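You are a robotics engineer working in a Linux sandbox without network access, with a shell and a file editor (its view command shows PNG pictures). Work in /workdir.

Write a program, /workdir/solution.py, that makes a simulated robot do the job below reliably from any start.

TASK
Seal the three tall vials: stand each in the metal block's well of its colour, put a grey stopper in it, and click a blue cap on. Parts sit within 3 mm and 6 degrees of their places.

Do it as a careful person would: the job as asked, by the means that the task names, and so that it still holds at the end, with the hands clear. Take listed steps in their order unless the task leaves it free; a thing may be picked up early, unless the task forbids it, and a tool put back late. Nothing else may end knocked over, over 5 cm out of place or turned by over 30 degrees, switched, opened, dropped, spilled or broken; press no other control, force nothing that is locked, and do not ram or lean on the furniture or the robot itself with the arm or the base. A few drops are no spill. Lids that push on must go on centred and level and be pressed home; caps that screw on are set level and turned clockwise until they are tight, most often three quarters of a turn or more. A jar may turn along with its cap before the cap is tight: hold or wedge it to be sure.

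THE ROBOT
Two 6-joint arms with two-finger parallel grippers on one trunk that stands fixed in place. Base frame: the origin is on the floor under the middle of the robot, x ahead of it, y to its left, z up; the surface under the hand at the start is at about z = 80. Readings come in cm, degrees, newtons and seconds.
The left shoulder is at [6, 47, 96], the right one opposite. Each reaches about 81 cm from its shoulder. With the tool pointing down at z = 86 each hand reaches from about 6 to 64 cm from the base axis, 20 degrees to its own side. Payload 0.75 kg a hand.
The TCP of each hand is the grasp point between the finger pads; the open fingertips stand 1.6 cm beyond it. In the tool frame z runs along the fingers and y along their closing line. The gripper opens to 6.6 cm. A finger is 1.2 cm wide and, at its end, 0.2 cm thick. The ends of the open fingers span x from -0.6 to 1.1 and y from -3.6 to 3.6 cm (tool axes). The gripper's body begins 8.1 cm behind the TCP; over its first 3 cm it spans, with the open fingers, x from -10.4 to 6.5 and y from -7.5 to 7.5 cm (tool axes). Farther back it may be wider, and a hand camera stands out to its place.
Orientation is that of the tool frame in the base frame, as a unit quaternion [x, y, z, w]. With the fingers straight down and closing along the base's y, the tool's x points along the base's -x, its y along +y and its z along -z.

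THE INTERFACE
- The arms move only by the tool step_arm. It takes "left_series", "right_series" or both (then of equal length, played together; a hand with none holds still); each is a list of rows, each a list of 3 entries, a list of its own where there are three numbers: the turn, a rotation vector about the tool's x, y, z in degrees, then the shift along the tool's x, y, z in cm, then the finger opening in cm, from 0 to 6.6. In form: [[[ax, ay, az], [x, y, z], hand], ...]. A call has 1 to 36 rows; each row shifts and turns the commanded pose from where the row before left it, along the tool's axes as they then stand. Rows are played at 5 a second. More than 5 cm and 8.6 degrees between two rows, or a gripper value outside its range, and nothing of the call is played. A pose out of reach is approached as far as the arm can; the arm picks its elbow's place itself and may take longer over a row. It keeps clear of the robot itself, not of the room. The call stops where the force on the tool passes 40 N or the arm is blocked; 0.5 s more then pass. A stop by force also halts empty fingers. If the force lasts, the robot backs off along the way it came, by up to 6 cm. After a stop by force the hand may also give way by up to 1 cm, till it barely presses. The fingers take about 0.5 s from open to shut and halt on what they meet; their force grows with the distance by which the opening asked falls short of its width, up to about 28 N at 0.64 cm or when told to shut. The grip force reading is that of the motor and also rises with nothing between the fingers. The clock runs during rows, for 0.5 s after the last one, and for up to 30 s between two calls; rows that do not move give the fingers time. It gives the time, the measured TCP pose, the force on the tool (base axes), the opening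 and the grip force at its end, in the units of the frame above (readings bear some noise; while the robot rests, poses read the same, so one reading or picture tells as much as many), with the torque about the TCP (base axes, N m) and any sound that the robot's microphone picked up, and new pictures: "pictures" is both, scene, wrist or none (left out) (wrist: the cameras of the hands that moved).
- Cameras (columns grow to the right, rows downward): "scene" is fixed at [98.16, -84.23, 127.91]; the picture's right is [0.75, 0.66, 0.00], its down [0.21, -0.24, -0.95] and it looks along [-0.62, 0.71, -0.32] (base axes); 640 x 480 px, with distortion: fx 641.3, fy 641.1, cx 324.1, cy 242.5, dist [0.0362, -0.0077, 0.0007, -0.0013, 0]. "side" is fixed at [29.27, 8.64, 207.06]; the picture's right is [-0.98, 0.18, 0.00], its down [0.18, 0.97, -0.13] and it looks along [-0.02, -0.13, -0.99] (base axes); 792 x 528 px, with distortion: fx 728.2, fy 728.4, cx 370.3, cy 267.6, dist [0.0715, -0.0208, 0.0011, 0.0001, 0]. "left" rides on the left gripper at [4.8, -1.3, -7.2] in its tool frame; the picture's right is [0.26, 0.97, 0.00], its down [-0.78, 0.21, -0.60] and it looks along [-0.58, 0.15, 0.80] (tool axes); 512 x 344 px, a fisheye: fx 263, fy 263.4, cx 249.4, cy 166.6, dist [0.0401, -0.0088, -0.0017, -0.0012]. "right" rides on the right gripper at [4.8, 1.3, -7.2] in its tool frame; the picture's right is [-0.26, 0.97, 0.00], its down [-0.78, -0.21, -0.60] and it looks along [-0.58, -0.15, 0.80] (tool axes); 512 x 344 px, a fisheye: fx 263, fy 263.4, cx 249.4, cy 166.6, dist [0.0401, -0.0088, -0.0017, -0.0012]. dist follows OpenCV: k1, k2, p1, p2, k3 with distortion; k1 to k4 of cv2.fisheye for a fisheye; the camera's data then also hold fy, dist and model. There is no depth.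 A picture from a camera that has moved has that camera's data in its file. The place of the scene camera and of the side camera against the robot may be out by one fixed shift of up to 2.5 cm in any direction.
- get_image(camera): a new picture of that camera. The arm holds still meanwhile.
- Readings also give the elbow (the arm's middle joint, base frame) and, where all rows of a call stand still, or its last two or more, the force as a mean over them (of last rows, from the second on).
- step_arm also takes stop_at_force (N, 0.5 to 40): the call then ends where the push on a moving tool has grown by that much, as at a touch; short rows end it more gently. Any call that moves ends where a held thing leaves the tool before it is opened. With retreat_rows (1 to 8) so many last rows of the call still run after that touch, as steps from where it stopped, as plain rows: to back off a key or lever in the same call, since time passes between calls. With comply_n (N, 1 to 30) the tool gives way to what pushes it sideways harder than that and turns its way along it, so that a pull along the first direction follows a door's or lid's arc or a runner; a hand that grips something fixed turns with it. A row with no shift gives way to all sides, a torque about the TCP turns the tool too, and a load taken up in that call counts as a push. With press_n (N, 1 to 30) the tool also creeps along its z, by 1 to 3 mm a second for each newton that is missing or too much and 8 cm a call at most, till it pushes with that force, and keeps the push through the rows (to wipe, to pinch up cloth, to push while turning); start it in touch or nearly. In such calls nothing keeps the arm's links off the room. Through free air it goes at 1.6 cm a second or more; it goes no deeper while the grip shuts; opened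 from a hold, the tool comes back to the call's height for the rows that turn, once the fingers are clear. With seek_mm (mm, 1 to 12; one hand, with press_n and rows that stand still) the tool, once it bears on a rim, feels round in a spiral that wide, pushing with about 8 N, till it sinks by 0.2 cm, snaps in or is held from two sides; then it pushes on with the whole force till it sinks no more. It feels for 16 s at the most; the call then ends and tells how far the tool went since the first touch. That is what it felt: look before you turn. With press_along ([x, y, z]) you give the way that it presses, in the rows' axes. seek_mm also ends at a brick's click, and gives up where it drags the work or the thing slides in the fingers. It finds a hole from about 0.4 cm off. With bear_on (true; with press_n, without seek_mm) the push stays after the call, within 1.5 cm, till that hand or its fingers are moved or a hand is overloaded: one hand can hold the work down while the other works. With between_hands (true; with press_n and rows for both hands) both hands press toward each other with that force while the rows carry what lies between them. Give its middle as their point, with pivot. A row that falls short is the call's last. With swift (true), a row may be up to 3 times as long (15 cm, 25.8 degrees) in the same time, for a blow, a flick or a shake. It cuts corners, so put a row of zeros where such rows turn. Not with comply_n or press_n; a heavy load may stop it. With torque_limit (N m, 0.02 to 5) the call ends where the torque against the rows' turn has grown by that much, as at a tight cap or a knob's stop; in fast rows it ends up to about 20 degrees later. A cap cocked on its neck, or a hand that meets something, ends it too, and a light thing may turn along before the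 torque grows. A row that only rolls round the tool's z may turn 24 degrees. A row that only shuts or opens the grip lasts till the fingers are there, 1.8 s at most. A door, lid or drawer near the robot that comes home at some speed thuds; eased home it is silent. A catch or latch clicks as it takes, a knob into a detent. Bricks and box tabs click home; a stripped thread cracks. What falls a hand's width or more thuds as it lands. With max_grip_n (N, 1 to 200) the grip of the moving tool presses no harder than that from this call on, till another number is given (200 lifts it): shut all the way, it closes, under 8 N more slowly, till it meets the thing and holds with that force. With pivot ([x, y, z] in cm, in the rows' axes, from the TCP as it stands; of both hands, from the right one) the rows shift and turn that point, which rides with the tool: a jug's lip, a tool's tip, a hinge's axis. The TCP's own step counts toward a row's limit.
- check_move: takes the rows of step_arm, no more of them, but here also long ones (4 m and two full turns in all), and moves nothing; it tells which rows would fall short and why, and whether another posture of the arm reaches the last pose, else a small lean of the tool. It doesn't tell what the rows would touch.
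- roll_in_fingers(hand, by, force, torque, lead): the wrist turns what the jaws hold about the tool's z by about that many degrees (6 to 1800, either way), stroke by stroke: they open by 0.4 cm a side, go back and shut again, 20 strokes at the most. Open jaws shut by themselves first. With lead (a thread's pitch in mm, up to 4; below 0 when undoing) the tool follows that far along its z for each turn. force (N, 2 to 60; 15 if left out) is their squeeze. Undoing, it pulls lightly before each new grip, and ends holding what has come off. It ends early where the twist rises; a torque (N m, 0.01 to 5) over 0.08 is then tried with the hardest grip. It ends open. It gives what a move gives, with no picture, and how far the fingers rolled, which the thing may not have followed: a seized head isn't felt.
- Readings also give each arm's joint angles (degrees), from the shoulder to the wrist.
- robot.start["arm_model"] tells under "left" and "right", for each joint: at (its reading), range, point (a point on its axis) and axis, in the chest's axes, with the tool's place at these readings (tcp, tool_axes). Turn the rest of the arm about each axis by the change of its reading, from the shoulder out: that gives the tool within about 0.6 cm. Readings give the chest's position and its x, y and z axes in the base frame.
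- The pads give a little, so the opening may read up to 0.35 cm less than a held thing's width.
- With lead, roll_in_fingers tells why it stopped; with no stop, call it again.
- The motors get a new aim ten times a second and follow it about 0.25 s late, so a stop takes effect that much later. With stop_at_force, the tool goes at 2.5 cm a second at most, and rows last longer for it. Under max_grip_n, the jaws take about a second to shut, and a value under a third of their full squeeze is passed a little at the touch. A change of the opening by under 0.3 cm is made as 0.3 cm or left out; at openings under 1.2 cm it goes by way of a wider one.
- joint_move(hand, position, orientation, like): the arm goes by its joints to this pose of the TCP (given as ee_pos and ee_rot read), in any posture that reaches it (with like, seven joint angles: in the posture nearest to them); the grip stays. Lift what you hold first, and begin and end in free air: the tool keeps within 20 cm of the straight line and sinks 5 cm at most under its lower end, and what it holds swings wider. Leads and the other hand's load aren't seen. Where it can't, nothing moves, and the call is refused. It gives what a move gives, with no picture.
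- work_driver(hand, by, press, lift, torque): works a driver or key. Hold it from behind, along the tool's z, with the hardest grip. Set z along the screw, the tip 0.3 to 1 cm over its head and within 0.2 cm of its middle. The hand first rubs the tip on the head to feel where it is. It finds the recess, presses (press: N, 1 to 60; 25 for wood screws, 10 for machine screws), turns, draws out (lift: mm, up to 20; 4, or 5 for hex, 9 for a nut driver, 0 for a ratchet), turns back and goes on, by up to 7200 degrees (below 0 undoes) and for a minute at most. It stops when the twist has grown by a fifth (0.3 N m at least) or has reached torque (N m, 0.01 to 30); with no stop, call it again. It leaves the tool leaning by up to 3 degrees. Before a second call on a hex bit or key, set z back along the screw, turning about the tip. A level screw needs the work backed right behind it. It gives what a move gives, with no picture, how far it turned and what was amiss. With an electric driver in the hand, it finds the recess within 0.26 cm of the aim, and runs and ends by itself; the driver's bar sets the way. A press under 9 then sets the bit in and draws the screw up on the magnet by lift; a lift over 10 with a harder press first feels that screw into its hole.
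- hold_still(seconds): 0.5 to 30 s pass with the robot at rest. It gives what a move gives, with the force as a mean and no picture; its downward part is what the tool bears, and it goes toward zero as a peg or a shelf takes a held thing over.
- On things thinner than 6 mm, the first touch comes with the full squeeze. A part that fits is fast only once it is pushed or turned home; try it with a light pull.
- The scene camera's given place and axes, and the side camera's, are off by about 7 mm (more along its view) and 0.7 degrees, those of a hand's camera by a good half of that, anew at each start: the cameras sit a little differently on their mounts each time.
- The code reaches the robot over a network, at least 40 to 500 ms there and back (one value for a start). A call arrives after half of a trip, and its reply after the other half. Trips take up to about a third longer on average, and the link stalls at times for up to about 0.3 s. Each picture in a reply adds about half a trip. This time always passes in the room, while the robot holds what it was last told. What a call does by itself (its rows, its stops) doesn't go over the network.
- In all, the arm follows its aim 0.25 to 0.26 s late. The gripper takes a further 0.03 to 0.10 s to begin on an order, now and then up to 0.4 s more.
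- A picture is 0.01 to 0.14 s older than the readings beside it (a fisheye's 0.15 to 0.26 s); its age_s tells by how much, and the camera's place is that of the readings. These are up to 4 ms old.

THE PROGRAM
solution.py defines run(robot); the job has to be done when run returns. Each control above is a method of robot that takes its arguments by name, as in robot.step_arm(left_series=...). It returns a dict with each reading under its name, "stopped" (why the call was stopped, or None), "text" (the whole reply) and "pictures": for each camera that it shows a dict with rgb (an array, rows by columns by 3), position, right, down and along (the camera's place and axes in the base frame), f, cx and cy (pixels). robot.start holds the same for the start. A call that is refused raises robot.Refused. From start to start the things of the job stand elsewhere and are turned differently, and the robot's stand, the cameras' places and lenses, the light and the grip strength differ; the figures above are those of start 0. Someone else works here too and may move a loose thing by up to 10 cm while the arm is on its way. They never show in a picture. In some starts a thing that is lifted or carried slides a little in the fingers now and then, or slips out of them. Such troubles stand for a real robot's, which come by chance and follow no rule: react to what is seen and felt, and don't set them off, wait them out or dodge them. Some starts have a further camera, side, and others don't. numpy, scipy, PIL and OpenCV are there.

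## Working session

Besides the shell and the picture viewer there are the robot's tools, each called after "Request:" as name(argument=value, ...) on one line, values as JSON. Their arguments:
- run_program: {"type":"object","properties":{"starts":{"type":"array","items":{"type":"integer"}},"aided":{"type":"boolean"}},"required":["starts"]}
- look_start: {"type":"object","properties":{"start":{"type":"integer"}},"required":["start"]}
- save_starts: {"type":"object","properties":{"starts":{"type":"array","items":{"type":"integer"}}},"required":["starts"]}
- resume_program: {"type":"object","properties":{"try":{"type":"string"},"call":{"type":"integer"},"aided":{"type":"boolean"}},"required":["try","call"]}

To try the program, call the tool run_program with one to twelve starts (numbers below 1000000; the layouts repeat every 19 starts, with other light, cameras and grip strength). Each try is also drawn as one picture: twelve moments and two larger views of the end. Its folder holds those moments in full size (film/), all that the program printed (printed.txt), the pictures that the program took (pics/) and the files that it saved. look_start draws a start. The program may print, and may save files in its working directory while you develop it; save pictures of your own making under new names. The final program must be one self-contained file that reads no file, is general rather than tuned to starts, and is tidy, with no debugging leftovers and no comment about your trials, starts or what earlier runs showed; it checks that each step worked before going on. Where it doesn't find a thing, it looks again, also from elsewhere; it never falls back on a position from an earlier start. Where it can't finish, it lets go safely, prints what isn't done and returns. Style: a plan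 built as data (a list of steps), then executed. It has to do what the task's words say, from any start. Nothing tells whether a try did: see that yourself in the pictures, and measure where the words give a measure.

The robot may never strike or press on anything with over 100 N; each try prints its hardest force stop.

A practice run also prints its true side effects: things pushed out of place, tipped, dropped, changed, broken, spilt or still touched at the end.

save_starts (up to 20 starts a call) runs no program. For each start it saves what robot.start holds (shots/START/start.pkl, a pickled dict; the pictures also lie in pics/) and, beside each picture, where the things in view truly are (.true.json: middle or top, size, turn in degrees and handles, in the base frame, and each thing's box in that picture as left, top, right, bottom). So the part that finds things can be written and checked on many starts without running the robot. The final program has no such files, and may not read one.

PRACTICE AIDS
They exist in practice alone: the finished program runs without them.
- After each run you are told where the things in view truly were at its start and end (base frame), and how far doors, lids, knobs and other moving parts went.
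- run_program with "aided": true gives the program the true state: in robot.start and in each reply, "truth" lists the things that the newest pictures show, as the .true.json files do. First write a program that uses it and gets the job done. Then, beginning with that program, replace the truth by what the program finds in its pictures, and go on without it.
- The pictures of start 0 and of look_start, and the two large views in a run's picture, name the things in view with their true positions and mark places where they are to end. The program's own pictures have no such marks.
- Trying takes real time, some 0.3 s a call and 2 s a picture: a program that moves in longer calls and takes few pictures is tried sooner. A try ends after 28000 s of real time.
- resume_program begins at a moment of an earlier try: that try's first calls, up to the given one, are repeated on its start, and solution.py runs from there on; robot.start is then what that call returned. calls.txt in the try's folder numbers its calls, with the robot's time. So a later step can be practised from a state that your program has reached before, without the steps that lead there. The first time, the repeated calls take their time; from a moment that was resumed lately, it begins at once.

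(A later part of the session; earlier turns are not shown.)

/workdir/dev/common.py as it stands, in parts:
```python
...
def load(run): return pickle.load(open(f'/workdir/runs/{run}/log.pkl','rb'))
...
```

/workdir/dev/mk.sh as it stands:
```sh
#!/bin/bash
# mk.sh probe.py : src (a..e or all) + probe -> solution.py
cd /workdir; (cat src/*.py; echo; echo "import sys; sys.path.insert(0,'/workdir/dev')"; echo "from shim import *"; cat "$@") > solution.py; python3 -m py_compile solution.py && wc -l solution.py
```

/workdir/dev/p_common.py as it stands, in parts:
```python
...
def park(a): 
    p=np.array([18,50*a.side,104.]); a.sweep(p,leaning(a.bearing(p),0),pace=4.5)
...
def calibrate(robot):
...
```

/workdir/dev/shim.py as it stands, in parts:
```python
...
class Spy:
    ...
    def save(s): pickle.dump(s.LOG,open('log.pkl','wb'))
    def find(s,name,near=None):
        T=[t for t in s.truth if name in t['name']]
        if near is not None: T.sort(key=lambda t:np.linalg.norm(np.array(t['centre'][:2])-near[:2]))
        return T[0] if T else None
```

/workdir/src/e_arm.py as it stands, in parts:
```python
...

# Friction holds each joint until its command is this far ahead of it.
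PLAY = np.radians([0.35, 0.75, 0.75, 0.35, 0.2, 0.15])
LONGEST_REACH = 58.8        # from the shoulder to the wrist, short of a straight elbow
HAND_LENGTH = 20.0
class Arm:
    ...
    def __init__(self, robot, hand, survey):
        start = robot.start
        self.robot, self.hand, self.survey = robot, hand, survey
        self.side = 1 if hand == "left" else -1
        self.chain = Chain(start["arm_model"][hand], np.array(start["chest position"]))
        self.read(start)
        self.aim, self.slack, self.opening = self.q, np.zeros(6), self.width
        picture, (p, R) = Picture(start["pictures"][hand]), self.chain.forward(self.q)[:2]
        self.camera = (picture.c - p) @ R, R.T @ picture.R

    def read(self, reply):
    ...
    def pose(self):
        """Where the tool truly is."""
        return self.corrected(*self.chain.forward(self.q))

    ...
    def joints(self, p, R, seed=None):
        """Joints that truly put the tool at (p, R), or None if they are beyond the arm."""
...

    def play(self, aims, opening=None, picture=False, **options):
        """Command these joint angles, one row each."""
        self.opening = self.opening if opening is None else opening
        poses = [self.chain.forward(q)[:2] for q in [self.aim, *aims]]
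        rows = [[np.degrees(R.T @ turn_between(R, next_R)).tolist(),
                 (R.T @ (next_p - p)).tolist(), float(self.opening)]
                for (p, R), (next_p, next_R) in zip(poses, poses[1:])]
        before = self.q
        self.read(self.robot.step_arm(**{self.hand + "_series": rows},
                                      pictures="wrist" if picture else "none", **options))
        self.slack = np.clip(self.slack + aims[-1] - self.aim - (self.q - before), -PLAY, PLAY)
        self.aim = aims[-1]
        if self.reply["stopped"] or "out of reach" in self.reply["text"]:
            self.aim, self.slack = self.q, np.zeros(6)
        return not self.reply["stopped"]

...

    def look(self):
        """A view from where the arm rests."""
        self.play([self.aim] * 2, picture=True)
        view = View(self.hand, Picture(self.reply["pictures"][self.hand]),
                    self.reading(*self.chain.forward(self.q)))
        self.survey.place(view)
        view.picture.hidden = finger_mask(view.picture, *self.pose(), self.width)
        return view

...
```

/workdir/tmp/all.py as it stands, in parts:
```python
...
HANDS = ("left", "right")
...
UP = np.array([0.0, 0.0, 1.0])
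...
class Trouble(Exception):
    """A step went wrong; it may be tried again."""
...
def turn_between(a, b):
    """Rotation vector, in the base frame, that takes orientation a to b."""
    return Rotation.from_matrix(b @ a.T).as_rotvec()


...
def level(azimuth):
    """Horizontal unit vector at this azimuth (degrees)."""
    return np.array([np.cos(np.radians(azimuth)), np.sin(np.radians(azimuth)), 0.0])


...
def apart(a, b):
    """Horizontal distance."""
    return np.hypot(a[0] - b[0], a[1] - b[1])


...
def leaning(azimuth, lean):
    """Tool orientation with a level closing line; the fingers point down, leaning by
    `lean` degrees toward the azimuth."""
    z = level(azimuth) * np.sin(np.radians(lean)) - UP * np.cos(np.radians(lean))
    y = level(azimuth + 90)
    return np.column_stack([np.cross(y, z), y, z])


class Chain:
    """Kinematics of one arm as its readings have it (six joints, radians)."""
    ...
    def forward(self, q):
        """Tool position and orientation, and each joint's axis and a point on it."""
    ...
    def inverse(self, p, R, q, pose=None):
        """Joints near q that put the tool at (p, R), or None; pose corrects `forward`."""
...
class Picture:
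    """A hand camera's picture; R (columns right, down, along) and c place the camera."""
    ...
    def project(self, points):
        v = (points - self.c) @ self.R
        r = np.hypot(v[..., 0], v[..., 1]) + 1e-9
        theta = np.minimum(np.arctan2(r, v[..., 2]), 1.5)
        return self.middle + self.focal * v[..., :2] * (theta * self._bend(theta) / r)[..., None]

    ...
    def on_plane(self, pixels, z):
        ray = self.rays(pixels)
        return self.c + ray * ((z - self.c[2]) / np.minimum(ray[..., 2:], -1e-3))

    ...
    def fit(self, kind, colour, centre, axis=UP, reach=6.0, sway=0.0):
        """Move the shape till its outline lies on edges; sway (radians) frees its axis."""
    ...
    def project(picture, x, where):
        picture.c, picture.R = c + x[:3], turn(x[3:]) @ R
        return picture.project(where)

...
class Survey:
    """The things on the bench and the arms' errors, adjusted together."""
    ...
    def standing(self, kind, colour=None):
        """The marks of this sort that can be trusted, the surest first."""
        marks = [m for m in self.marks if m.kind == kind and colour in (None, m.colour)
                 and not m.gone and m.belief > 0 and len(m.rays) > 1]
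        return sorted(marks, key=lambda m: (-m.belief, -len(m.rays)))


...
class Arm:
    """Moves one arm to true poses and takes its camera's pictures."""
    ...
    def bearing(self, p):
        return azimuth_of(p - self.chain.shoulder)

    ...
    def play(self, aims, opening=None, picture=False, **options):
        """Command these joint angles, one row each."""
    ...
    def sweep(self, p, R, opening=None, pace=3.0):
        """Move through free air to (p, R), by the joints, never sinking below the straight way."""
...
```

```bash
cd /workdir/dev; cat > t17.py <<'E'
from common import *
D=pickle.load(open('../runs/008_start0/D.pkl','rb'))
def show(a,b):
    for d in D[a:b]:
        r=d[5];print(d[0][:2],'%.1f'%d[3],np.degrees(d[1]-D[0][1]),np.array(r['left_joint angles'])[Chain.USED]-np.degrees(D[0][1]),r['left_elbow'],r['left_ee_pos'])
show(0,30);print();show(64,100)
E
python3 t17.py
```

```text
ho 13.1 [0. 0. 0. 0. 0. 0.] [-0.4  -0.63  0.69  0.4   0.09 -0.47] [18.32, 33.87, 120.8] [41.95, 8.41, 97.15]
ho 14.6 [0. 0. 0. 0. 0. 0.] [-0.4  -0.63  0.69  0.4   0.09 -0.47] [18.32, 33.87, 120.8] [41.96, 8.39, 97.17]
ho 17.2 [0. 0. 0. 0. 0. 0.] [-0.4  -0.53  0.59  0.4   0.09 -0.47] [18.29, 33.91, 120.72] [41.98, 8.37, 97.19]
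ho 21.8 [0. 0. 0. 0. 0. 0.] [-0.4  -0.53  0.49  0.4   0.09 -0.47] [18.29, 33.91, 120.72] [42.02, 8.32, 97.17]
ho 30.3 [0. 0. 0. 0. 0. 0.] [-0.4  -0.43  0.39  0.4   0.09 -0.37] [18.29, 33.81, 120.69] [42.03, 8.28, 97.16]
ho 46.9 [0. 0. 0. 0. 0. 0.] [-0.3  -0.33  0.29  0.4   0.09 -0.37] [18.29, 33.81, 120.69] [42.02, 8.26, 97.13]
ho 77.4 [0. 0. 0. 0. 0. 0.] [-0.3  -0.23  0.29  0.4   0.09 -0.37] [18.41, 33.7, 120.6] [42.02, 8.21, 97.03]
st 78.2 [0.2 0.  0.  0.  0.  0. ] [-0.3  -0.23  0.29  0.4   0.09 -0.27] [18.41, 33.7, 120.6] [41.99, 8.19, 97.03]
st 79.0 [0.4 0.  0.  0.  0.  0. ] [-0.1  -0.23  0.29  0.4   0.09 -0.27] [18.29, 33.69, 120.6] [41.88, 8.09, 97.03]
st 79.8 [0.6 0.  0.  0.  0.  0. ] [ 0.2  -0.23  0.29  0.4   0.09 -0.27] [18.29, 33.58, 120.59] [41.67, 7.9, 97.02]
st 80.5 [0.8 0.  0.  0.  0.  0. ] [ 0.6  -0.23  0.29  0.3   0.09  0.03] [18.2, 33.47, 120.59] [41.44, 7.67, 97.04]
st 81.3 [1. 0. 0. 0. 0. 0.] [ 0.6  -0.13  0.29  0.3   0.09  0.03] [18.2, 33.47, 120.59] [41.43, 7.66, 97.04]
st 82.1 [1.2 0.  0.  0.  0.  0. ] [ 0.7  -0.13  0.29  0.3   0.09  0.03] [18.11, 33.5, 120.61] [41.31, 7.57, 97.03]
st 82.8 [1.4 0.  0.  0.  0.  0. ] [ 1.   -0.13  0.29  0.3   0.09  0.03] [18.1, 33.4, 120.59] [41.12, 7.39, 97.03]
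st 83.6 [1.6 0.  0.  0.  0.  0. ] [ 1.2  -0.13  0.29  0.3   0.09  0.03] [17.99, 33.41, 120.59] [41.03, 7.3, 97.01]
st 84.4 [1.4 0.  0.  0.  0.  0. ] [ 1.2  -0.13  0.29  0.3   0.09  0.03] [17.99, 33.41, 120.59] [41.03, 7.29, 97.01]
st 85.1 [1.2 0.  0.  0.  0.  0. ] [ 1.2  -0.13  0.19  0.3   0.09  0.03] [17.99, 33.41, 120.59] [41.03, 7.29, 97.01]
st 85.9 [1. 0. 0. 0. 0. 0.] [ 1.2  -0.13  0.19  0.3   0.09  0.03] [17.99, 33.41, 120.59] [41.03, 7.29, 97.01]
st 86.7 [0.8 0.  0.  0.  0.  0. ] [ 1.   -0.13  0.29  0.3   0.09 -0.07] [18.1, 33.49, 120.62] [41.14, 7.4, 97.0]
st 87.5 [0.6 0.  0.  0.  0.  0. ] [ 0.7  -0.13  0.29  0.3   0.09 -0.07] [18.1, 33.49, 120.62] [41.34, 7.61, 97.03]
st 88.2 [0.4 0.  0.  0.  0.  0. ] [ 0.5  -0.13  0.19  0.3   0.09 -0.17] [18.19, 33.6, 120.6] [41.49, 7.71, 97.01]
st 89.0 [0.2 0.  0.  0.  0.  0. ] [ 0.3  -0.13  0.19  0.3   0.09 -0.17] [18.19, 33.6, 120.6] [41.6, 7.81, 97.0]
st 89.8 [0. 0. 0. 0. 0. 0.] [ 0.2  -0.13  0.19  0.3   0.09 -0.17] [18.3, 33.61, 120.59] [41.71, 7.91, 97.01]
st 90.5 [-0.2  0.   0.   0.   0.   0. ] [-0.1  -0.13  0.19  0.3   0.09 -0.17] [18.31, 33.7, 120.61] [41.88, 8.07, 97.02]
st 91.3 [-0.4  0.   0.   0.   0.   0. ] [-0.4  -0.13  0.19  0.3   0.09 -0.17] [18.41, 33.68, 120.6] [42.13, 8.27, 97.0]
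st 92.1 [-0.6  0.   0.   0.   0.   0. ] [-0.5  -0.13  0.19  0.3   0.09 -0.17] [18.4, 33.8, 120.6] [42.18, 8.32, 96.99]
st 92.8 [-0.8  0.   0.   0.   0.   0. ] [-0.7  -0.13  0.19  0.3   0.09 -0.17] [18.49, 33.8, 120.61] [42.32, 8.43, 96.97]
st 93.6 [-1.  0.  0.  0.  0.  0.] [-0.9  -0.13  0.19  0.3   0.09 -0.17] [18.49, 33.8, 120.61] [42.46, 8.58, 97.0]
st 94.4 [-1.2  0.   0.   0.   0.   0. ] [-1.1  -0.13  0.19  0.3   0.09 -0.17] [18.62, 33.9, 120.61] [42.58, 8.67, 97.02]
st 95.2 [-1.  0.  0.  0.  0.  0.] [-1.1  -0.13  0.19  0.3   0.09 -0.17] [18.62, 33.9, 120.61] [42.61, 8.7, 97.02]

st 199.5 [1.6 0.2 0.  0.  0.  0. ] [ 1.4   0.17 -0.11  0.2   0.19  0.03] [18.1, 33.29, 120.5] [40.97, 7.09, 96.96]
st 200.3 [1.6 0.4 0.  0.  0.  0. ] [ 1.4   0.17 -0.11  0.2  -0.11  0.03] [18.1, 33.29, 120.5] [41.02, 6.98, 96.96]
st 201.1 [1.6 0.6 0.  0.  0.  0. ] [ 1.4   0.17 -0.11  0.2  -0.01  0.03] [18.1, 33.29, 120.5] [41.01, 6.99, 96.95]
st 201.8 [1.6 0.8 0.  0.  0.  0. ] [ 1.4   0.47 -0.11  0.2   0.19  0.03] [18.22, 33.1, 120.41] [40.94, 7.11, 96.58]
st 202.6 [1.6 1.  0.  0.  0.  0. ] [ 1.4   0.57 -0.11  0.2   0.19  0.03] [18.22, 33.1, 120.41] [40.95, 7.09, 96.55]
st 203.4 [1.6 1.2 0.  0.  0.  0. ] [ 1.4   0.77 -0.11  0.2  -0.01  0.03] [18.19, 33.1, 120.3] [41.0, 7.01, 96.42]
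st 204.2 [1.6 1.4 0.  0.  0.  0. ] [ 1.5   1.27 -0.11  0.2   0.39  0.03] [18.41, 32.89, 120.19] [40.91, 7.11, 95.9]
st 204.9 [1.6 1.6 0.  0.  0.  0. ] [ 1.5   1.27 -0.11  0.2   0.19  0.03] [18.41, 32.89, 120.19] [40.96, 7.05, 95.89]
st 205.7 [1.6 1.4 0.  0.  0.  0. ] [ 1.5   1.27 -0.11  0.2   0.29  0.03] [18.41, 32.89, 120.19] [40.94, 7.08, 95.87]
st 206.5 [1.6 1.2 0.  0.  0.  0. ] [ 1.5   1.27 -0.11  0.2   0.39  0.03] [18.39, 32.91, 120.11] [40.88, 7.1, 95.87]
st 207.2 [1.6 1.  0.  0.  0.  0. ] [ 1.5   1.27 -0.11  0.2   0.29  0.03] [18.39, 32.91, 120.11] [40.91, 7.07, 95.89]
st 208.0 [1.6 0.8 0.  0.  0.  0. ] [ 1.5   1.27 -0.21  0.2   0.49  0.03] [18.39, 32.91, 120.11] [40.86, 7.12, 95.88]
st 208.8 [1.6 0.6 0.  0.  0.  0. ] [ 1.5   1.27 -0.21  0.2   0.09  0.03] [18.39, 32.92, 120.22] [40.98, 7.02, 95.94]
st 209.6 [1.6 0.4 0.  0.  0.  0. ] [ 1.5   1.27 -0.21  0.2   0.29  0.03] [18.39, 32.92, 120.22] [40.95, 7.05, 95.93]
st 210.3 [1.6 0.2 0.  0.  0.  0. ] [ 1.5   1.27 -0.21  0.2   0.19  0.13] [18.39, 32.92, 120.22] [40.95, 7.04, 95.95]
st 211.1 [1.6 0.  0.  0.  0.  0. ] [ 1.5   1.27 -0.21  0.2   0.39  0.13] [18.39, 32.92, 120.22] [40.91, 7.09, 95.95]
st 211.9 [ 1.6 -0.2  0.   0.   0.   0. ] [ 1.5   0.97 -0.21  0.2   0.09  0.13] [18.29, 33.0, 120.3] [40.98, 7.0, 96.24]
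st 212.6 [ 1.6 -0.4  0.   0.   0.   0. ] [ 1.5   0.87 -0.21  0.1   0.29  0.13] [18.29, 33.0, 120.3] [40.94, 7.06, 96.23]
st 213.4 [ 1.6 -0.6  0.   0.   0.   0. ] [ 1.5   0.37 -0.11  0.1  -0.01  0.13] [18.1, 33.21, 120.4] [40.98, 7.01, 96.73]
st 214.3 [ 1.6 -0.8  0.   0.   0.   0. ] [ 1.5   0.17 -0.11  0.1  -0.01  0.13] [18.09, 33.2, 120.49] [40.95, 7.01, 96.91]
st 215.0 [ 1.6 -1.   0.   0.   0.   0. ] [ 1.5   0.07 -0.01  0.1   0.19  0.13] [18.01, 33.3, 120.48] [40.9, 7.09, 96.97]
st 215.8 [ 1.6 -1.2  0.   0.   0.   0. ] [ 1.5  -0.33 -0.01  0.1  -0.21  0.13] [17.9, 33.4, 120.71] [40.98, 6.99, 97.34]
st 216.6 [ 1.6 -1.   0.   0.   0.   0. ] [ 1.5  -0.43  0.09  0.1  -0.21  0.13] [17.9, 33.4, 120.71] [40.97, 7.0, 97.34]
st 217.3 [ 1.6 -0.8  0.   0.   0.   0. ] [ 1.5  -0.43  0.09  0.1   0.09  0.13] [17.9, 33.4, 120.71] [40.86, 7.12, 97.3]
st 218.1 [ 1.6 -0.6  0.   0.   0.   0. ] [ 1.5  -0.43  0.09  0.1   0.19  0.13] [17.9, 33.4, 120.71] [40.86, 7.13, 97.3]
st 218.9 [ 1.6 -0.4  0.   0.   0.   0. ] [ 1.5  -0.43  0.09  0.1  -0.21  0.13] [17.9, 33.4, 120.71] [40.92, 7.04, 97.34]
st 219.7 [ 1.6 -0.2  0.   0.   0.   0. ] [ 1.5  -0.43  0.19  0.1  -0.11  0.13] [17.9, 33.4, 120.71] [40.89, 7.07, 97.33]
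st 220.4 [1.6 0.  0.  0.  0.  0. ] [ 1.5  -0.43  0.19  0.1  -0.11  0.13] [17.9, 33.4, 120.71] [40.89, 7.07, 97.32]
st 221.2 [1.6 0.2 0.  0.  0.  0. ] [ 1.5  -0.43  0.19  0.1  -0.21  0.13] [17.9, 33.4, 120.71] [40.91, 7.05, 97.31]
st 222.0 [1.6 0.4 0.  0.  0.  0. ] [ 1.5  -0.03  0.19  0.1   0.09  0.13] [18.0, 33.31, 120.62] [40.88, 7.1, 96.97]
st 222.7 [1.6 0.6 0.  0.  0.  0. ] [ 1.5  -0.03  0.19  0.1   0.09  0.13] [18.0, 33.31, 120.62] [40.86, 7.11, 96.92]
st 223.7 [1.6 0.8 0.  0.  0.  0. ] [ 1.5   0.27  0.19  0.1  -0.31  0.13] [18.1, 33.2, 120.52] [40.95, 7.01, 96.71]
st 224.5 [1.6 1.  0.  0.  0.  0. ] [1.5  0.67 0.19 0.1  0.09 0.13] [18.19, 33.09, 120.39] [40.86, 7.11, 96.34]
st 225.2 [1.6 1.2 0.  0.  0.  0. ] [1.5  0.97 0.19 0.1  0.09 0.13] [18.3, 32.99, 120.3] [40.84, 7.11, 96.05]
st 226.0 [1.6 1.4 0.  0.  0.  0. ] [ 1.5   0.97  0.09  0.1  -0.01  0.13] [18.3, 32.99, 120.3] [40.87, 7.07, 96.05]
st 226.8 [1.6 1.6 0.  0.  0.  0. ] [ 1.5   1.07  0.09  0.1  -0.01  0.13] [18.3, 33.01, 120.18] [40.89, 7.05, 95.97]
```

```bash
cd /workdir; cat > dev/p2.py <<'E'
def run(robot):
    robot=Spy(robot); D=[]
    try:
        S=Survey(); A={h:Arm(robot,h,S) for h in HANDS}
        for a in A.values(): park(a)
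        a=A['left']; P=np.array([42,8,97.]); a.sweep(P,leaning(a.bearing(P),15))
        def do(tag,ds,**kw):
            a.play([a.aim+np.radians(d) for d in ds],**kw); D.append((tag,a.aim.copy(),a.q.copy(),a.reply['clock'],len(ds),a.reply))
        e=np.eye(6)[1]
        for i in range(10): do('zero',[e*0])
        for i in range(14): do('one',[e*.2*(-1)**(i//2)])
        for i in range(14): do('still',[e*.2*(-1)**(i//2)]*3)
        for i in range(14): do('four',[e*.05*k*(-1)**(i//2) for k in (1,2,3,4)])
        for i in range(14): do('tiny',[e*.02*(-1)**(i//2)])
        for i in range(14): do('stop',[e*.2*(-1)**(i//2)],stop_at_force=40)
        e=np.eye(6)[4]
        for i in range(20): do('j5',[e*.1])
        for i in range(20): do('j5',[-e*.1])
        e=np.eye(6)[5]
        for i in range(20): do('j6',[e*.1])
        pickle.dump(D,open('D.pkl','wb'))
    finally: robot.save()
E
dev/mk.sh dev/p_common.py dev/p2.py
```

```text
806 solution.py
```

Request:
run_program(starts=[0], aided=true)

```text
start 0: the program ran to its end; ended at 135 s after 143 calls; force stops 0; side effects: none; picture: runs/009_start0/film.png
truly, at the start (base frame, cm): sealing block middle [43.5, -4.6, 81.4], turned -79.0 degrees; wood headspace vial middle [26.7, -12.8, 83.7], turned 30.0 degrees; rubber stopper middle [43.3, -27.0, 80.7], turned 95.0 degrees; cork headspace vial middle [23.8, 13.7, 83.7], turned 160.0 degrees; rubber stopper middle [32.6, -0.9, 80.7], turned 77.0 degrees; resin headspace vial middle [26.2, 7.8, 83.7], turned 40.0 degrees; rubber stopper middle [42.4, 13.3, 80.7], turned 31.0 degrees; snap cap middle [32.6, 6.5, 80.7], turned 54.0 degrees; snap cap middle [23.3, -24.5, 80.7], turned -64.0 degrees; snap cap middle [24.9, -2.3, 80.7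], turned 113.0 degrees; vial holder middle [31.5, 20.0, 80.8], turned -90.0 degrees; stopper holder middle [35.0, -18.0, 80.4], turned -90.0 degrees; bowl of water middle [55.0, 25.0, 82.5], turned -90.0 degrees; top drawer middle [49.8, -3.0, 64.1], slid to 0.0 (shut 0.0, open 44.5); bench cloth middle [55.8, -25.2, 80.1], its own corners [[45.5, -15.2, 80.1], [45.6, -34.9, 80.1], [65.4, -34.9, 80.1], [65.3, -15.1, 80.1]], 100% lying open
truly, at the end (base frame, cm): sealing block middle [43.5, -4.6, 81.4], turned -79.0 degrees; wood headspace vial middle [26.7, -12.8, 83.7], turned 30.0 degrees; rubber stopper middle [43.3, -27.0, 80.7], turned 95.0 degrees; cork headspace vial middle [23.8, 13.7, 83.7], turned 160.0 degrees; rubber stopper middle [32.6, -0.9, 80.7], turned 77.0 degrees; resin headspace vial middle [26.2, 7.8, 83.7], turned 40.0 degrees; rubber stopper middle [42.4, 13.3, 80.7], turned 31.0 degrees; snap cap middle [32.6, 6.5, 80.7], turned 54.0 degrees; snap cap middle [23.3, -24.5, 80.7], turned -64.0 degrees; snap cap middle [24.9, -2.3, 80.7], turned 113.0 degrees; vial holder middle [31.5, 20.0, 80.8], turned -90.0 degrees; bowl of water middle [55.0, 25.0, 82.5], turned -90.0 degrees; stopper holder middle [35.0, -18.0, 80.4], turned -90.0 degrees; top drawer middle [49.8, -3.0, 64.1], slid to 0.0 (shut 0.0, open 44.5); marker pen middle [73.5, 15.0, 80.9], turned -78.0 degrees; 20 g check weight middle [72.5, 23.5, 81.1], turned -90.0 degrees
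truly, parts that move: top drawer slides from 0 (shut) to 445 (open) mm: 0 at the start, 0 to 0 on the way, 0 at the end
```

```bash
cd /workdir/dev; cat > t17.py <<'E'
from common import *
D=pickle.load(open('../runs/009_start0/D.pkl','rb'))
J=lambda d:np.array(d[5]['left_joint angles'])[Chain.USED]
for tag in ('zero','one','still','four','tiny','stop','j5','j6'):
    S=[d for d in D if d[0]==tag]; print(tag)
    for j in {'j6':[5],'j5':[1,2,4]}.get(tag,[1,2,4]): print('  ',j,' '.join('%.1f'%(J(d)[j]-J(D[0])[j]) for d in S))
E
python3 t17.py
```

```text
zero
   1 0.0 0.0 0.0 0.0 0.0 0.0 0.0 0.0 0.0 0.0
   2 0.0 -0.1 -0.1 -0.1 -0.1 -0.2 -0.2 -0.2 -0.2 -0.2
   4 0.0 -0.1 -0.1 -0.1 -0.1 -0.1 -0.1 -0.1 -0.1 -0.1
one
   1 0.1 0.2 0.4 0.5 0.5 0.5 0.5 0.5 0.5 0.5 0.5 0.5 0.5 0.7
   2 -0.3 -0.3 -0.3 -0.7 -0.7 -0.7 -0.6 -0.6 -0.6 -0.6 -0.6 -0.7 -0.7 -0.7
   4 -0.3 -0.5 -0.2 0.1 -0.4 -0.4 -0.4 -0.1 -0.5 -0.3 -0.1 -0.1 -0.1 -0.1
still
   1 1.0 1.0 1.0 1.0 1.0 1.1 1.1 1.1 1.1 1.2 1.2 1.2 1.2 1.2
   2 -0.7 -0.7 -0.8 -0.8 -0.8 -0.8 -0.8 -0.8 -0.8 -0.8 -0.9 -0.9 -0.9 -0.9
   4 0.1 0.0 0.0 -0.1 -0.1 0.0 0.0 -0.3 -0.3 0.0 0.0 -0.4 -0.1 -0.2
four
   1 1.2 1.3 1.3 1.3 1.3 1.4 1.4 1.4 1.4 1.4 1.5 1.5 1.5 1.5
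   2 -0.8 -0.8 -0.8 -0.8 -0.8 -0.8 -0.8 -0.8 -0.8 -0.8 -0.8 -0.8 -0.8 -0.8
   4 -0.3 0.0 -0.2 -0.1 -0.1 -0.2 -0.1 0.1 0.1 -0.2 -0.2 -0.1 -0.2 -0.1
tiny
   1 1.5 1.5 1.5 1.5 1.5 1.5 1.5 1.5 1.6 1.6 1.6 1.6 1.6 1.6
   2 -0.8 -0.8 -0.8 -0.8 -0.9 -0.9 -0.9 -0.9 -0.9 -0.9 -0.9 -0.9 -0.9 -0.9
   4 -0.1 -0.1 -0.1 0.1 0.1 0.1 0.1 0.0 0.0 0.0 0.0 0.0 0.0 0.0
stop
   1 1.6 1.9 1.9 1.9 1.9 1.9 1.9 1.9 1.9 1.9 1.9 1.9 1.9 1.9
   2 -0.9 -0.8 -0.8 -0.9 -0.8 -0.8 -0.8 -0.8 -0.8 -0.8 -0.8 -0.9 -0.9 -0.9
   4 -0.2 0.1 0.1 0.2 -0.3 -0.2 0.0 -0.1 -0.3 -0.3 0.1 0.2 0.2 -0.2
j5
   1 1.9 1.9 2.0 2.0 2.0 2.0 2.0 2.0 2.0 2.0 2.1 2.1 2.1 2.1 2.1 2.1 2.1 2.1 2.1 2.1 2.1 2.1 2.1 2.1 2.2 2.2 2.2 2.2 2.2 2.2 2.2 2.2 2.2 2.2 2.2 2.3 2.3 2.3 2.3 2.3
   2 -0.9 -0.9 -0.9 -0.9 -0.9 -0.9 -0.9 -0.9 -0.9 -0.9 -0.9 -1.0 -1.0 -1.0 -1.0 -1.0 -1.0 -1.0 -1.0 -1.0 -1.0 -1.0 -1.0 -1.1 -1.1 -1.1 -1.1 -1.1 -1.1 -1.1 -1.1 -1.1 -1.1 -1.1 -1.1 -1.1 -1.2 -1.1 -1.1 -1.1
   4 -0.1 -0.1 0.1 0.1 0.4 0.4 0.7 0.7 0.7 1.0 1.0 1.0 1.4 1.5 1.5 1.3 1.5 1.5 1.6 1.8 2.0 2.0 2.0 2.0 1.6 1.3 1.3 1.3 1.3 1.3 1.3 0.8 0.8 0.8 0.8 0.8 0.8 0.1 0.1 0.1
j6
   5 0.1 0.1 0.4 0.4 0.4 0.4 0.4 0.7 0.7 0.7 0.8 1.2 1.2 1.2 1.4 1.5 1.5 1.8 1.8 1.8
```

```bash
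cd /workdir; python3 - <<'E'
s=open('src/e_arm.py').read()
a=s.index('    def play(self'); b=s.index('    def look(self')
s=s[:a]+'''    def play(self, poses, opening=None, picture=False, **options):
        """Command these poses (as the readings have them), one row each."""
        self.opening = self.opening if opening is None else opening
        rows = [[np.degrees(R.T @ turn_between(R, next_R)).round(6).tolist(),
                 (R.T @ (next_p - p)).tolist(), float(self.opening)]
                for (p, R), (next_p, next_R) in zip([self.aim, *poses], poses)]
        lead = self.lead()
        self.read(self.robot.step_arm(**{self.hand + "_series": rows},
                                      pictures="wrist" if picture else "none", **options))
        self.aim = poses[-1]
        self.slack = np.clip(self.slack + self.lead() - lead, -self.play_band, self.play_band)
        if self.reply["stopped"] or "out of reach" in self.reply["text"]:
            self.aim, self.slack = self.chain.forward(self.q)[:2], np.zeros(6)
        return not self.reply["stopped"]

    def lead(self):
        """How far each joint's command is ahead of the joint."""
        aimed = self.chain.inverse(*self.aim, self.q)
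        return np.zeros(6) if aimed is None else aimed - self.q

    def feel_play(self):
        """Rock the joints to learn how far friction lets each trail its command."""
        middle, leads = self.q, []
        for size in (2.0, -2.0, 2.2, -2.2, 2.4, -2.4):
            way = np.radians(size) * np.array([1, -1, 1, 1, 1, 1])
            path = np.linspace(self.q + self.lead(), middle + way, 7)[1:]
            self.play([self.chain.forward(q)[:2] for q in path])
            leads.append(self.lead() * np.sign(way))
        self.play_band = np.clip(np.mean(leads, 0), 0, np.radians(1.2))

    def sweep(self, p, R, opening=None, pace=3.0):
        """Move through free air to (p, R), by the joints, never sinking below the straight way."""
        first, goal = self.q + self.lead(), self.joints(p, R)
        if goal is None:
            raise Trouble("a place is out of reach")
        rough = [self.chain.forward(q)[:2] for q in np.linspace(first, goal, 9)]
        length = max(max(np.linalg.norm(b[0] - a[0]) / pace,
                         np.degrees(np.linalg.norm(turn_between(a[1], b[1]))) / 6.5)
                     for a, b in zip(rough, rough[1:]))
        path = np.linspace(first, goal, int(8 * length) + 2)
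        poses = []
        for q, z in zip(path[1:], np.linspace(rough[0][0][2], rough[-1][0][2], len(path))[1:]):
            here, facing = self.chain.forward(q)[:2]
            poses.append((here + UP * max(z - here[2], 0), facing))
        for i in range(0, len(poses), 36):
            if not self.play(poses[i:i + 36], opening):
                raise Trouble("the arm met something on its way")

    def step(self, target, point=np.zeros(3), pace=1.0, **options):
        """Shift the tool, unturned, so that its point comes to the target, allowing for play."""
        p, R = self.pose()
        miss = target - (p + R @ point)
        here, facing, axes, points = self.chain.forward(self.q)
        to_joints = np.linalg.inv(np.vstack([np.cross(axes, here - points).T, axes.T]))[:, :3]
        to_point = np.cross(axes, here + facing @ point - points).T
        shift = miss.copy()
        for _ in range(60):
            ahead = self.slack + to_joints @ shift
            shift += 0.7 * (miss - to_point @ (ahead - np.clip(ahead, -self.play_band, self.play_band)))
        shares = np.linspace(0, 1, int(np.linalg.norm(shift) / pace) + 3)[1:]
        return self.play([(self.aim[0] + shift * share, self.aim[1]) for share in shares], **options)

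'''+s[b:]
s=s.replace('''        self.aim, self.slack, self.opening = self.q, np.zeros(6), self.width
        picture, (p, R) = Picture(start["pictures"][hand]), self.chain.forward(self.q)[:2]
''','''        self.aim, self.opening = self.chain.forward(self.q)[:2], self.width
        self.slack, self.play_band = np.zeros(6), np.zeros(6)
        picture, (p, R) = Picture(start["pictures"][hand]), self.aim
''')
s=s.replace('''# Friction holds each joint until its command is this far ahead of it.
PLAY = np.radians([0.35, 0.75, 0.75, 0.35, 0.2, 0.15])
''','')
open('src/e_arm.py','w').write(s)
E
cat > dev/p1.py <<'E'
def run(robot):
    robot=Spy(robot)
    try:
        S=Survey(); A={h:Arm(robot,h,S) for h in HANDS}
        for a in A.values(): park(a)
        rng=np.random.default_rng(0)
        for a in A.values():
          P=np.array([38,12*a.side,100.]); a.sweep(P,leaning(a.bearing(P),15)); a.feel_play(); log('BAND',np.degrees(a.play_band))
          for k,(P,lean) in enumerate((([48,-2,92],35),([35,15,92],10),([25,30,92],0),([45,10,92],20))):
            P=np.array(P,float)*[1,a.side,1]; R=leaning(a.bearing(P)+rng.uniform(-30,30),lean)
            a.sweep(P+UP*6,R); E=[]
            for dz in (5,4,3,2.5,2,1.6,1.2,.9,.6,.3,0,0,0):
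                if dz==2: P=P+np.r_[rng.normal(0,.1,2),0]
                a.step(P+UP*dz); p,Q=a.pose(); u=level(a.bearing(P)); e=p-P-UP*dz; E.append([e@u,e@np.cross(UP,u),e[2],np.degrees(np.linalg.norm(turn_between(R,Q)))])
            for r in np.array(E).T: log('ERR',r)
            log('ERR')
            a.sweep(P+UP*6,R)
          park(a)
    finally: robot.save()
E
dev/mk.sh dev/p_common.py dev/p1.py
```

```text
814 solution.py
```

Request:
run_program(starts=[6], aided=true)

```text
start 6: the program ran to its end; ended at 181 s after 138 calls; force stops 0; side effects: none; picture: runs/010_start6/film.png
truly, at the start (base frame, cm): sealing block middle [40.5, 18.3, 81.4], turned -84.0 degrees; wood headspace vial middle [22.4, 27.7, 83.7], turned -64.0 degrees; rubber stopper middle [28.2, 21.2, 80.7], turned -170.0 degrees; cork headspace vial middle [38.6, 39.3, 83.7], turned 7.0 degrees; rubber stopper middle [28.6, -5.0, 80.7], turned 132.0 degrees; resin headspace vial middle [38.3, 31.5, 83.7], turned -31.0 degrees; rubber stopper middle [28.5, 4.1, 80.7], turned 105.0 degrees; snap cap middle [41.5, 5.6, 80.7], turned -40.0 degrees; snap cap middle [42.5, -6.5, 80.7], turned 5.0 degrees; snap cap middle [25.0, 8.8, 80.7], turned 70.0 degrees; stopper holder middle [35.0, -3.0, 80.4], turned -90.0 degrees; bench cloth middle [55.8, -10.2, 80.1], its own corners [[45.5, -0.2, 80.1], [45.6, -19.9, 80.1], [65.4, -19.9, 80.1], [65.3, -0.1, 80.1]], 100% lying open; vial holder middle [31.5, 35.0, 80.8], turned -90.0 degrees; bowl of water middle [55.0, 40.0, 82.5], turned -90.0 degrees; sponge middle [69.8, -18.3, 81.6]
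truly, at the end (base frame, cm): sealing block middle [40.5, 18.3, 81.4], turned -84.0 degrees; wood headspace vial middle [22.4, 27.7, 83.7], turned -64.0 degrees; rubber stopper middle [28.2, 21.2, 80.7], turned -170.0 degrees; cork headspace vial middle [38.6, 39.3, 83.7], turned 7.0 degrees; rubber stopper middle [28.6, -5.0, 80.7], turned 132.0 degrees; resin headspace vial middle [38.3, 31.5, 83.7], turned -31.0 degrees; rubber stopper middle [28.5, 4.1, 80.7], turned 105.0 degrees; snap cap middle [41.5, 5.6, 80.7], turned -40.0 degrees; snap cap middle [42.5, -6.5, 80.7], turned 5.0 degrees; snap cap middle [25.0, 8.8, 80.7], turned 70.0 degrees; vial holder middle [31.5, 35.0, 80.8], turned -90.0 degrees; bowl of water middle [55.0, 40.0, 82.5], turned -90.0 degrees
```

```bash
cd /workdir; grep -E "ERR|BAND" runs/010_start6/log.txt | cut -c1-200
```

```text
BAND [0.3  0.48 0.2  0.19 0.34 0.31]
ERR [ 0.35  0.11 -0.05 -0.09 -0.06 -0.02  0.07 -0.06 -0.07 -0.03 -0.04  0.01  0.11]
ERR [ 0.3   0.08  0.08  0.05 -0.01 -0.07 -0.11  0.02  0.1   0.12  0.12  0.07 -0.02]
ERR [-0.35 -0.58 -0.24 -0.35 -0.14 -0.09 -0.14 -0.26 -0.25 -0.   -0.3   0.07  0.14]
ERR [0.7  1.06 1.24 1.15 0.97 0.59 0.38 0.37 0.7  0.74 1.15 1.35 1.01]
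ERR
ERR [ 0.1  -0.05  0.18  0.17  0.14  0.08  0.06 -0.08 -0.1  -0.05  0.02  0.03  0.04]
ERR [-0.08  0.02  0.04  0.02  0.03  0.04  0.   -0.02 -0.04 -0.03 -0.04 -0.02  0.05]
ERR [ 0.05  0.15  0.35  0.06 -0.07 -0.05 -0.16 -0.23 -0.21 -0.16 -0.07 -0.03 -0.02]
ERR [0.71 0.46 0.66 0.66 0.71 0.75 0.79 0.67 0.37 0.41 0.41 0.47 0.53]
ERR
ERR [ 0.13  0.14  0.14  0.07  0.15  0.12  0.11  0.1   0.    0.09  0.05 -0.26 -0.1 ]
ERR [ 0.09  0.11  0.03 -0.07 -0.08  0.01  0.01  0.01 -0.01 -0.01  0.01  0.02  0.01]
ERR [ 0.08  0.08 -0.07  0.01 -0.03 -0.04 -0.05 -0.07 -0.07 -0.17 -0.16 -0.16 -0.07]
ERR [0.51 0.59 0.68 0.68 0.62 0.62 0.62 0.62 0.64 0.62 0.62 0.33 0.17]
ERR
ERR [ 0.18  0.09  0.09  0.09  0.09  0.12  0.13 -0.   -0.05 -0.08 -0.04 -0.26  0.09]
ERR [-0.04 -0.09  0.03  0.1  -0.03 -0.08 -0.09 -0.06  0.08  0.18  0.18 -0.11 -0.16]
ERR [-0.07 -0.1  -0.26 -0.26 -0.09 -0.1  -0.11 -0.13 -0.26 -0.35 -0.36 -0.3  -0.07]
ERR [0.35 0.49 0.66 0.3  0.35 0.44 0.36 0.22 0.36 0.19 0.3  1.07 0.35]
ERR
BAND [0.17 0.73 0.6  0.3  0.12 0.11]
ERR [ 0.41 -0.15 -0.24  0.17  0.04 -0.13 -0.18  0.05 -0.15 -0.05  0.06  0.01 -0.07]
ERR [-0.07 -0.07 -0.01 -0.05  0.04  0.03  0.03  0.07  0.09  0.08  0.08  0.01 -0.04]
ERR [-0.17 -1.72 -0.63  0.66  0.06 -0.29 -0.39  0.36 -0.3  -0.1   0.08  0.05 -0.08]
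ERR [0.56 1.21 1.45 0.44 0.91 0.94 0.94 0.33 0.57 0.42 0.47 0.52 0.77]
ERR
ERR [-0.01  0.03 -0.06 -0.04  0.02  0.02  0.11 -0.13  0.   -0.19 -0.07  0.01 -0.04]
ERR [-0.11  0.18  0.19 -0.02 -0.05 -0.07 -0.07 -0.06 -0.06 -0.06  0.03  0.05  0.05]
ERR [ 0.16  0.21  0.   -0.06 -0.04  0.03 -0.06 -0.15 -0.08 -0.2  -0.1  -0.04 -0.03]
ERR [0.84 1.14 1.03 1.18 1.18 1.18 1.09 0.89 0.57 0.47 0.37 0.57 0.4 ]
ERR
ERR [-0.12  0.01  0.15 -0.12 -0.19 -0.1  -0.07 -0.02  0.02  0.01 -0.01  0.07 -0.03]
ERR [-0.18 -0.18 -0.09 -0.04  0.05  0.03  0.04  0.02 -0.    0.01 -0.    0.01 -0.04]
ERR [ 0.1   0.03  0.07 -0.16 -0.24 -0.15 -0.08 -0.03 -0.17 -0.09 -0.2  -0.06  0.04]
ERR [0.74 1.14 1.15 1.15 1.15 0.65 0.9  1.14 1.14 1.14 1.14 0.62 0.5 ]
ERR
ERR [ 0.01  0.    0.03 -0.07 -0.01 -0.1   0.07 -0.16 -0.1  -0.04 -0.06 -0.    0.05]
ERR [ 0.05  0.09  0.06  0.07 -0.02 -0.07 -0.11 -0.12 -0.11 -0.08  0.05  0.06  0.06]
ERR [-0.3  -0.28 -0.26 -0.34 -0.14 -0.25 -0.19 -0.25 -0.09 -0.05  0.   -0.09  0.02]
ERR [0.75 0.84 0.96 0.69 0.88 0.88 0.35 0.69 0.42 0.53 0.81 0.56 0.49]
ERR
```

```bash
cd /workdir; cat >> dev/p_common.py <<'E'
def at(a,point): p,R=a.pose(); return p+R@point
def settle(a,target,point,tol=.07,n=6):
    for i in range(n):
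        a.step(target,point); e=at(a,point)-target
        if np.hypot(*e[:2])<tol and abs(e[2])<2*tol: break
    log('settle',i+1,e)
def grip(a,w,**kw): a.play([a.aim]*3,opening=w,**kw)
def refine(a,mark,tag=''):
    v=a.look(); pic=v.picture; f=pic.fit(mark.kind,mark.colour,mark.at,reach=8)
    if f is None: log('refine',tag,'none'); return mark.at
    x=pic.on_plane(pic.project(f.centre),mark.at[2]); log('refine',tag,mark.kind,x-mark.at,'bysize',f.centre-mark.at,'%.2f %.2f %.2f'%(f.support,f.agreement,f.scatter)); return x
def held(a,kind,colour,point,tag='',sway=0,up=UP):
    v=a.look(); pic=v.picture; p,R=a.pose(); f=pic.fit(kind,colour,p+R@point,reach=10,sway=sway)
    if f is None: log('held',tag,'none'); return point
    log('held',tag,kind,(f.centre-p)@R-point,'axis',f.axis,'%.2f %.2f %.2f'%(f.support,f.agreement,f.scatter)); return (f.centre-p)@R
def tell(robot,name,near):
    t=robot.find(name,near); log('TRUE',name,t and (t['centre'],t.get('tilt')))
E
cat > dev/p3.py <<'E'
def run(robot):
    robot=Spy(robot)
    try:
        S,A=calibrate(robot); a=A['left']; a.play_band=np.radians([.28,.7,.45,.2,.22,.25])
        o=A['right']
        ring=S.standing('ring','red')[0]
        o.sweep(ring.at+[-2,-12,14],leaning(80,35)); o.sweep(ring.at+[-1,-7,7],leaning(80,35))
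        def obs(): o.look()
        lean=15
        def fetch(mark,point,w,name):
            R=leaning(a.bearing(mark.at),lean); P=mark.at-R@point
            a.sweep(np.r_[P[:2],97],R,opening=w); a.sweep(P+UP*(7 if mark.kind=='vial' else 5),R); x=refine(a,mark,'high')
            settle(a,x+UP*(4.5 if mark.kind=='vial' else 2),point); x=refine(a,mark,'low')
            a.step(x+UP*1,point); settle(a,x,point); x=refine(a,mark,'there')
            grip(a,0); p,R=a.pose(); point=(x-p)@R; log('point',point); held(a,mark.kind,mark.colour,point,'gripped'); tell(robot,name,x)
            a.step(x+UP*3,point); held(a,mark.kind,mark.colour,point,'lifted'); tell(robot,name,x)
            a.sweep(np.r_[P[:2],99],leaning(a.bearing(mark.at),lean)); return point
        def put(mark,point,z_free,z_end,name):
            R=leaning(a.bearing(ring.at),lean); T=np.r_[ring.at[:2],z_free]
            a.sweep(np.r_[(T-R@point)[:2],99],R); a.sweep(T-R@point+UP*3,R); x=refine(a,ring,'high'); T[:2]=x[:2]
            settle(a,T+UP*1,point); x=refine(a,ring,'low'); T[:2]=x[:2]; held(a,mark.kind,mark.colour,point,'over')
            settle(a,T,point); obs(); tell(robot,name,T)
            for z in np.arange(z_free-.3,z_end,-.3):
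                T[2]=z; a.step(T,point); e=at(a,point)-T; log('down %.2f'%z,e,np.degrees(a.lead()))
                if e[2]>.5: break
            a.look(); obs(); tell(robot,name,T)
            grip(a,3.6); a.step(at(a,point)+UP*5,point); a.look(); obs(); tell(robot,name,T)
            a.sweep(np.r_[T[:2],99],R)
        v=S.standing('vial','yellow')[0]; v=S.standing('vial','red')[0] if False else v
        up=lambda h:leaning(0,lean).T@UP*h
        pt=fetch(v,np.array([.3,0,.3])+up(-1.1),4.0,'resin'); put(v,pt,88.0,83.5,'resin')
        s=min(S.standing('stopper'),key=lambda m:apart(m.at,[42,13])); pt=fetch(s,np.array([.36,0,1.1]),3.6,'rubber'); put(s,pt,90.0,86,'rubber')
        c=min(S.standing('cap'),key=lambda m:apart(m.at,[32,6])); pt=fetch(c,np.array([.36,0,1.1]),4.2,'snap'); put(c,pt,90.0,86,'snap')
    finally: robot.save()
E
dev/mk.sh dev/p_common.py dev/p3.py
```

```text
846 solution.py
```

Request:
run_program(starts=[0], aided=true)

```text
start 0: the program crashed; ended at 304 s after 216 calls; force stops 2, the hardest at 40 N; side effects: none; picture: runs/011_start0/film.png
truly, at the start (base frame, cm): sealing block middle [43.5, -4.6, 81.4], turned -79.0 degrees; wood headspace vial middle [26.7, -12.8, 83.7], turned 30.0 degrees; rubber stopper middle [43.3, -27.0, 80.7], turned 95.0 degrees; cork headspace vial middle [23.8, 13.7, 83.7], turned 160.0 degrees; rubber stopper middle [32.6, -0.9, 80.7], turned 77.0 degrees; resin headspace vial middle [26.2, 7.8, 83.7], turned 40.0 degrees; rubber stopper middle [42.4, 13.3, 80.7], turned 31.0 degrees; snap cap middle [32.6, 6.5, 80.7], turned 54.0 degrees; snap cap middle [23.3, -24.5, 80.7], turned -64.0 degrees; snap cap middle [24.9, -2.3, 80.7], turned 113.0 degrees; vial holder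 middle [31.5, 20.0, 80.8], turned -90.0 degrees; stopper holder middle [35.0, -18.0, 80.4], turned -90.0 degrees; bowl of water middle [55.0, 25.0, 82.5], turned -90.0 degrees; top drawer middle [49.8, -3.0, 64.1], slid to 0.0 (shut 0.0, open 44.5); bench cloth middle [55.8, -25.2, 80.1], its own corners [[45.5, -15.2, 80.1], [45.6, -34.9, 80.1], [65.4, -34.9, 80.1], [65.3, -15.1, 80.1]], 100% lying open
truly, at the end (base frame, cm): sealing block middle [43.5, -4.6, 81.4], turned -79.0 degrees; wood headspace vial middle [26.7, -12.8, 83.7], turned 30.0 degrees; rubber stopper middle [43.3, -27.0, 80.7], turned 95.0 degrees; cork headspace vial middle [23.8, 13.7, 83.7], turned 160.0 degrees; rubber stopper middle [32.6, -0.9, 80.7], turned 77.0 degrees; resin headspace vial middle [41.8, 4.9, 83.9], turned 1.0 degrees; rubber stopper middle [42.0, 0.1, 82.6], turned 17.0 degrees; snap cap middle [43.2, -3.6, 83.5], turned -27.0 degrees; snap cap middle [23.3, -24.5, 80.7], turned -64.0 degrees; snap cap middle [24.9, -2.3, 80.7], turned 113.0 degrees; stopper holder middle [35.0, -18.0, 80.4], turned -90.0 degrees; vial holder middle [31.5, 20.0, 80.8], turned -90.0 degrees; bench cloth middle [55.8, -25.2, 80.1], its own corners [[45.5, -15.2, 80.1], [45.6, -34.9, 80.1], [65.4, -34.9, 80.1], [65.3, -15.1, 80.1]], 100% lying open; top drawer middle [49.8, -3.0, 64.1], slid to 0.0 (shut 0.0, open 44.5); bowl of water middle [55.0, 25.0, 82.5], turned -90.0 degrees; marker pen middle [73.5, 15.0, 80.9], turned -78.0 degrees
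truly, parts that move: top drawer slides from 0 (shut) to 445 (open) mm: 0 at the start, 0 to 0 on the way, 0 at the end; balance power key slides from 0 (shut) to 2 (open) mm: -0 at the start, -0 to -0 on the way, -0 at the end; tare key slides from 0 (shut) to 2 (open) mm: -0 at the start, -0 to -0 on the way, -0 at the end; second drawer slides from 0 (shut) to 445 (open) mm: 0 at the start, 0 to 0 on the way, 0 at the end
Traceback (most recent call last):
  File "solution.py", line 845, in run
    c=min(S.standing('cap'),key=lambda m:apart(m.at,[32,6])); pt=fetch(c,np.array([.36,0,1.1]),4.2,'snap'); put(c,pt,90.0,86,'snap')
                                                                                                            ~~~^^^^^^^^^^^^^^^^^^^^^
  File "solution.py", line 840, in put
    a.sweep(np.r_[T[:2],99],R)
    ~~~~~~~^^^^^^^^^^^^^^^^^^^
  File "solution.py", line 725, in sweep
    raise Trouble("the arm met something on its way")
<run_path>.Trouble: the arm met something on its way
```

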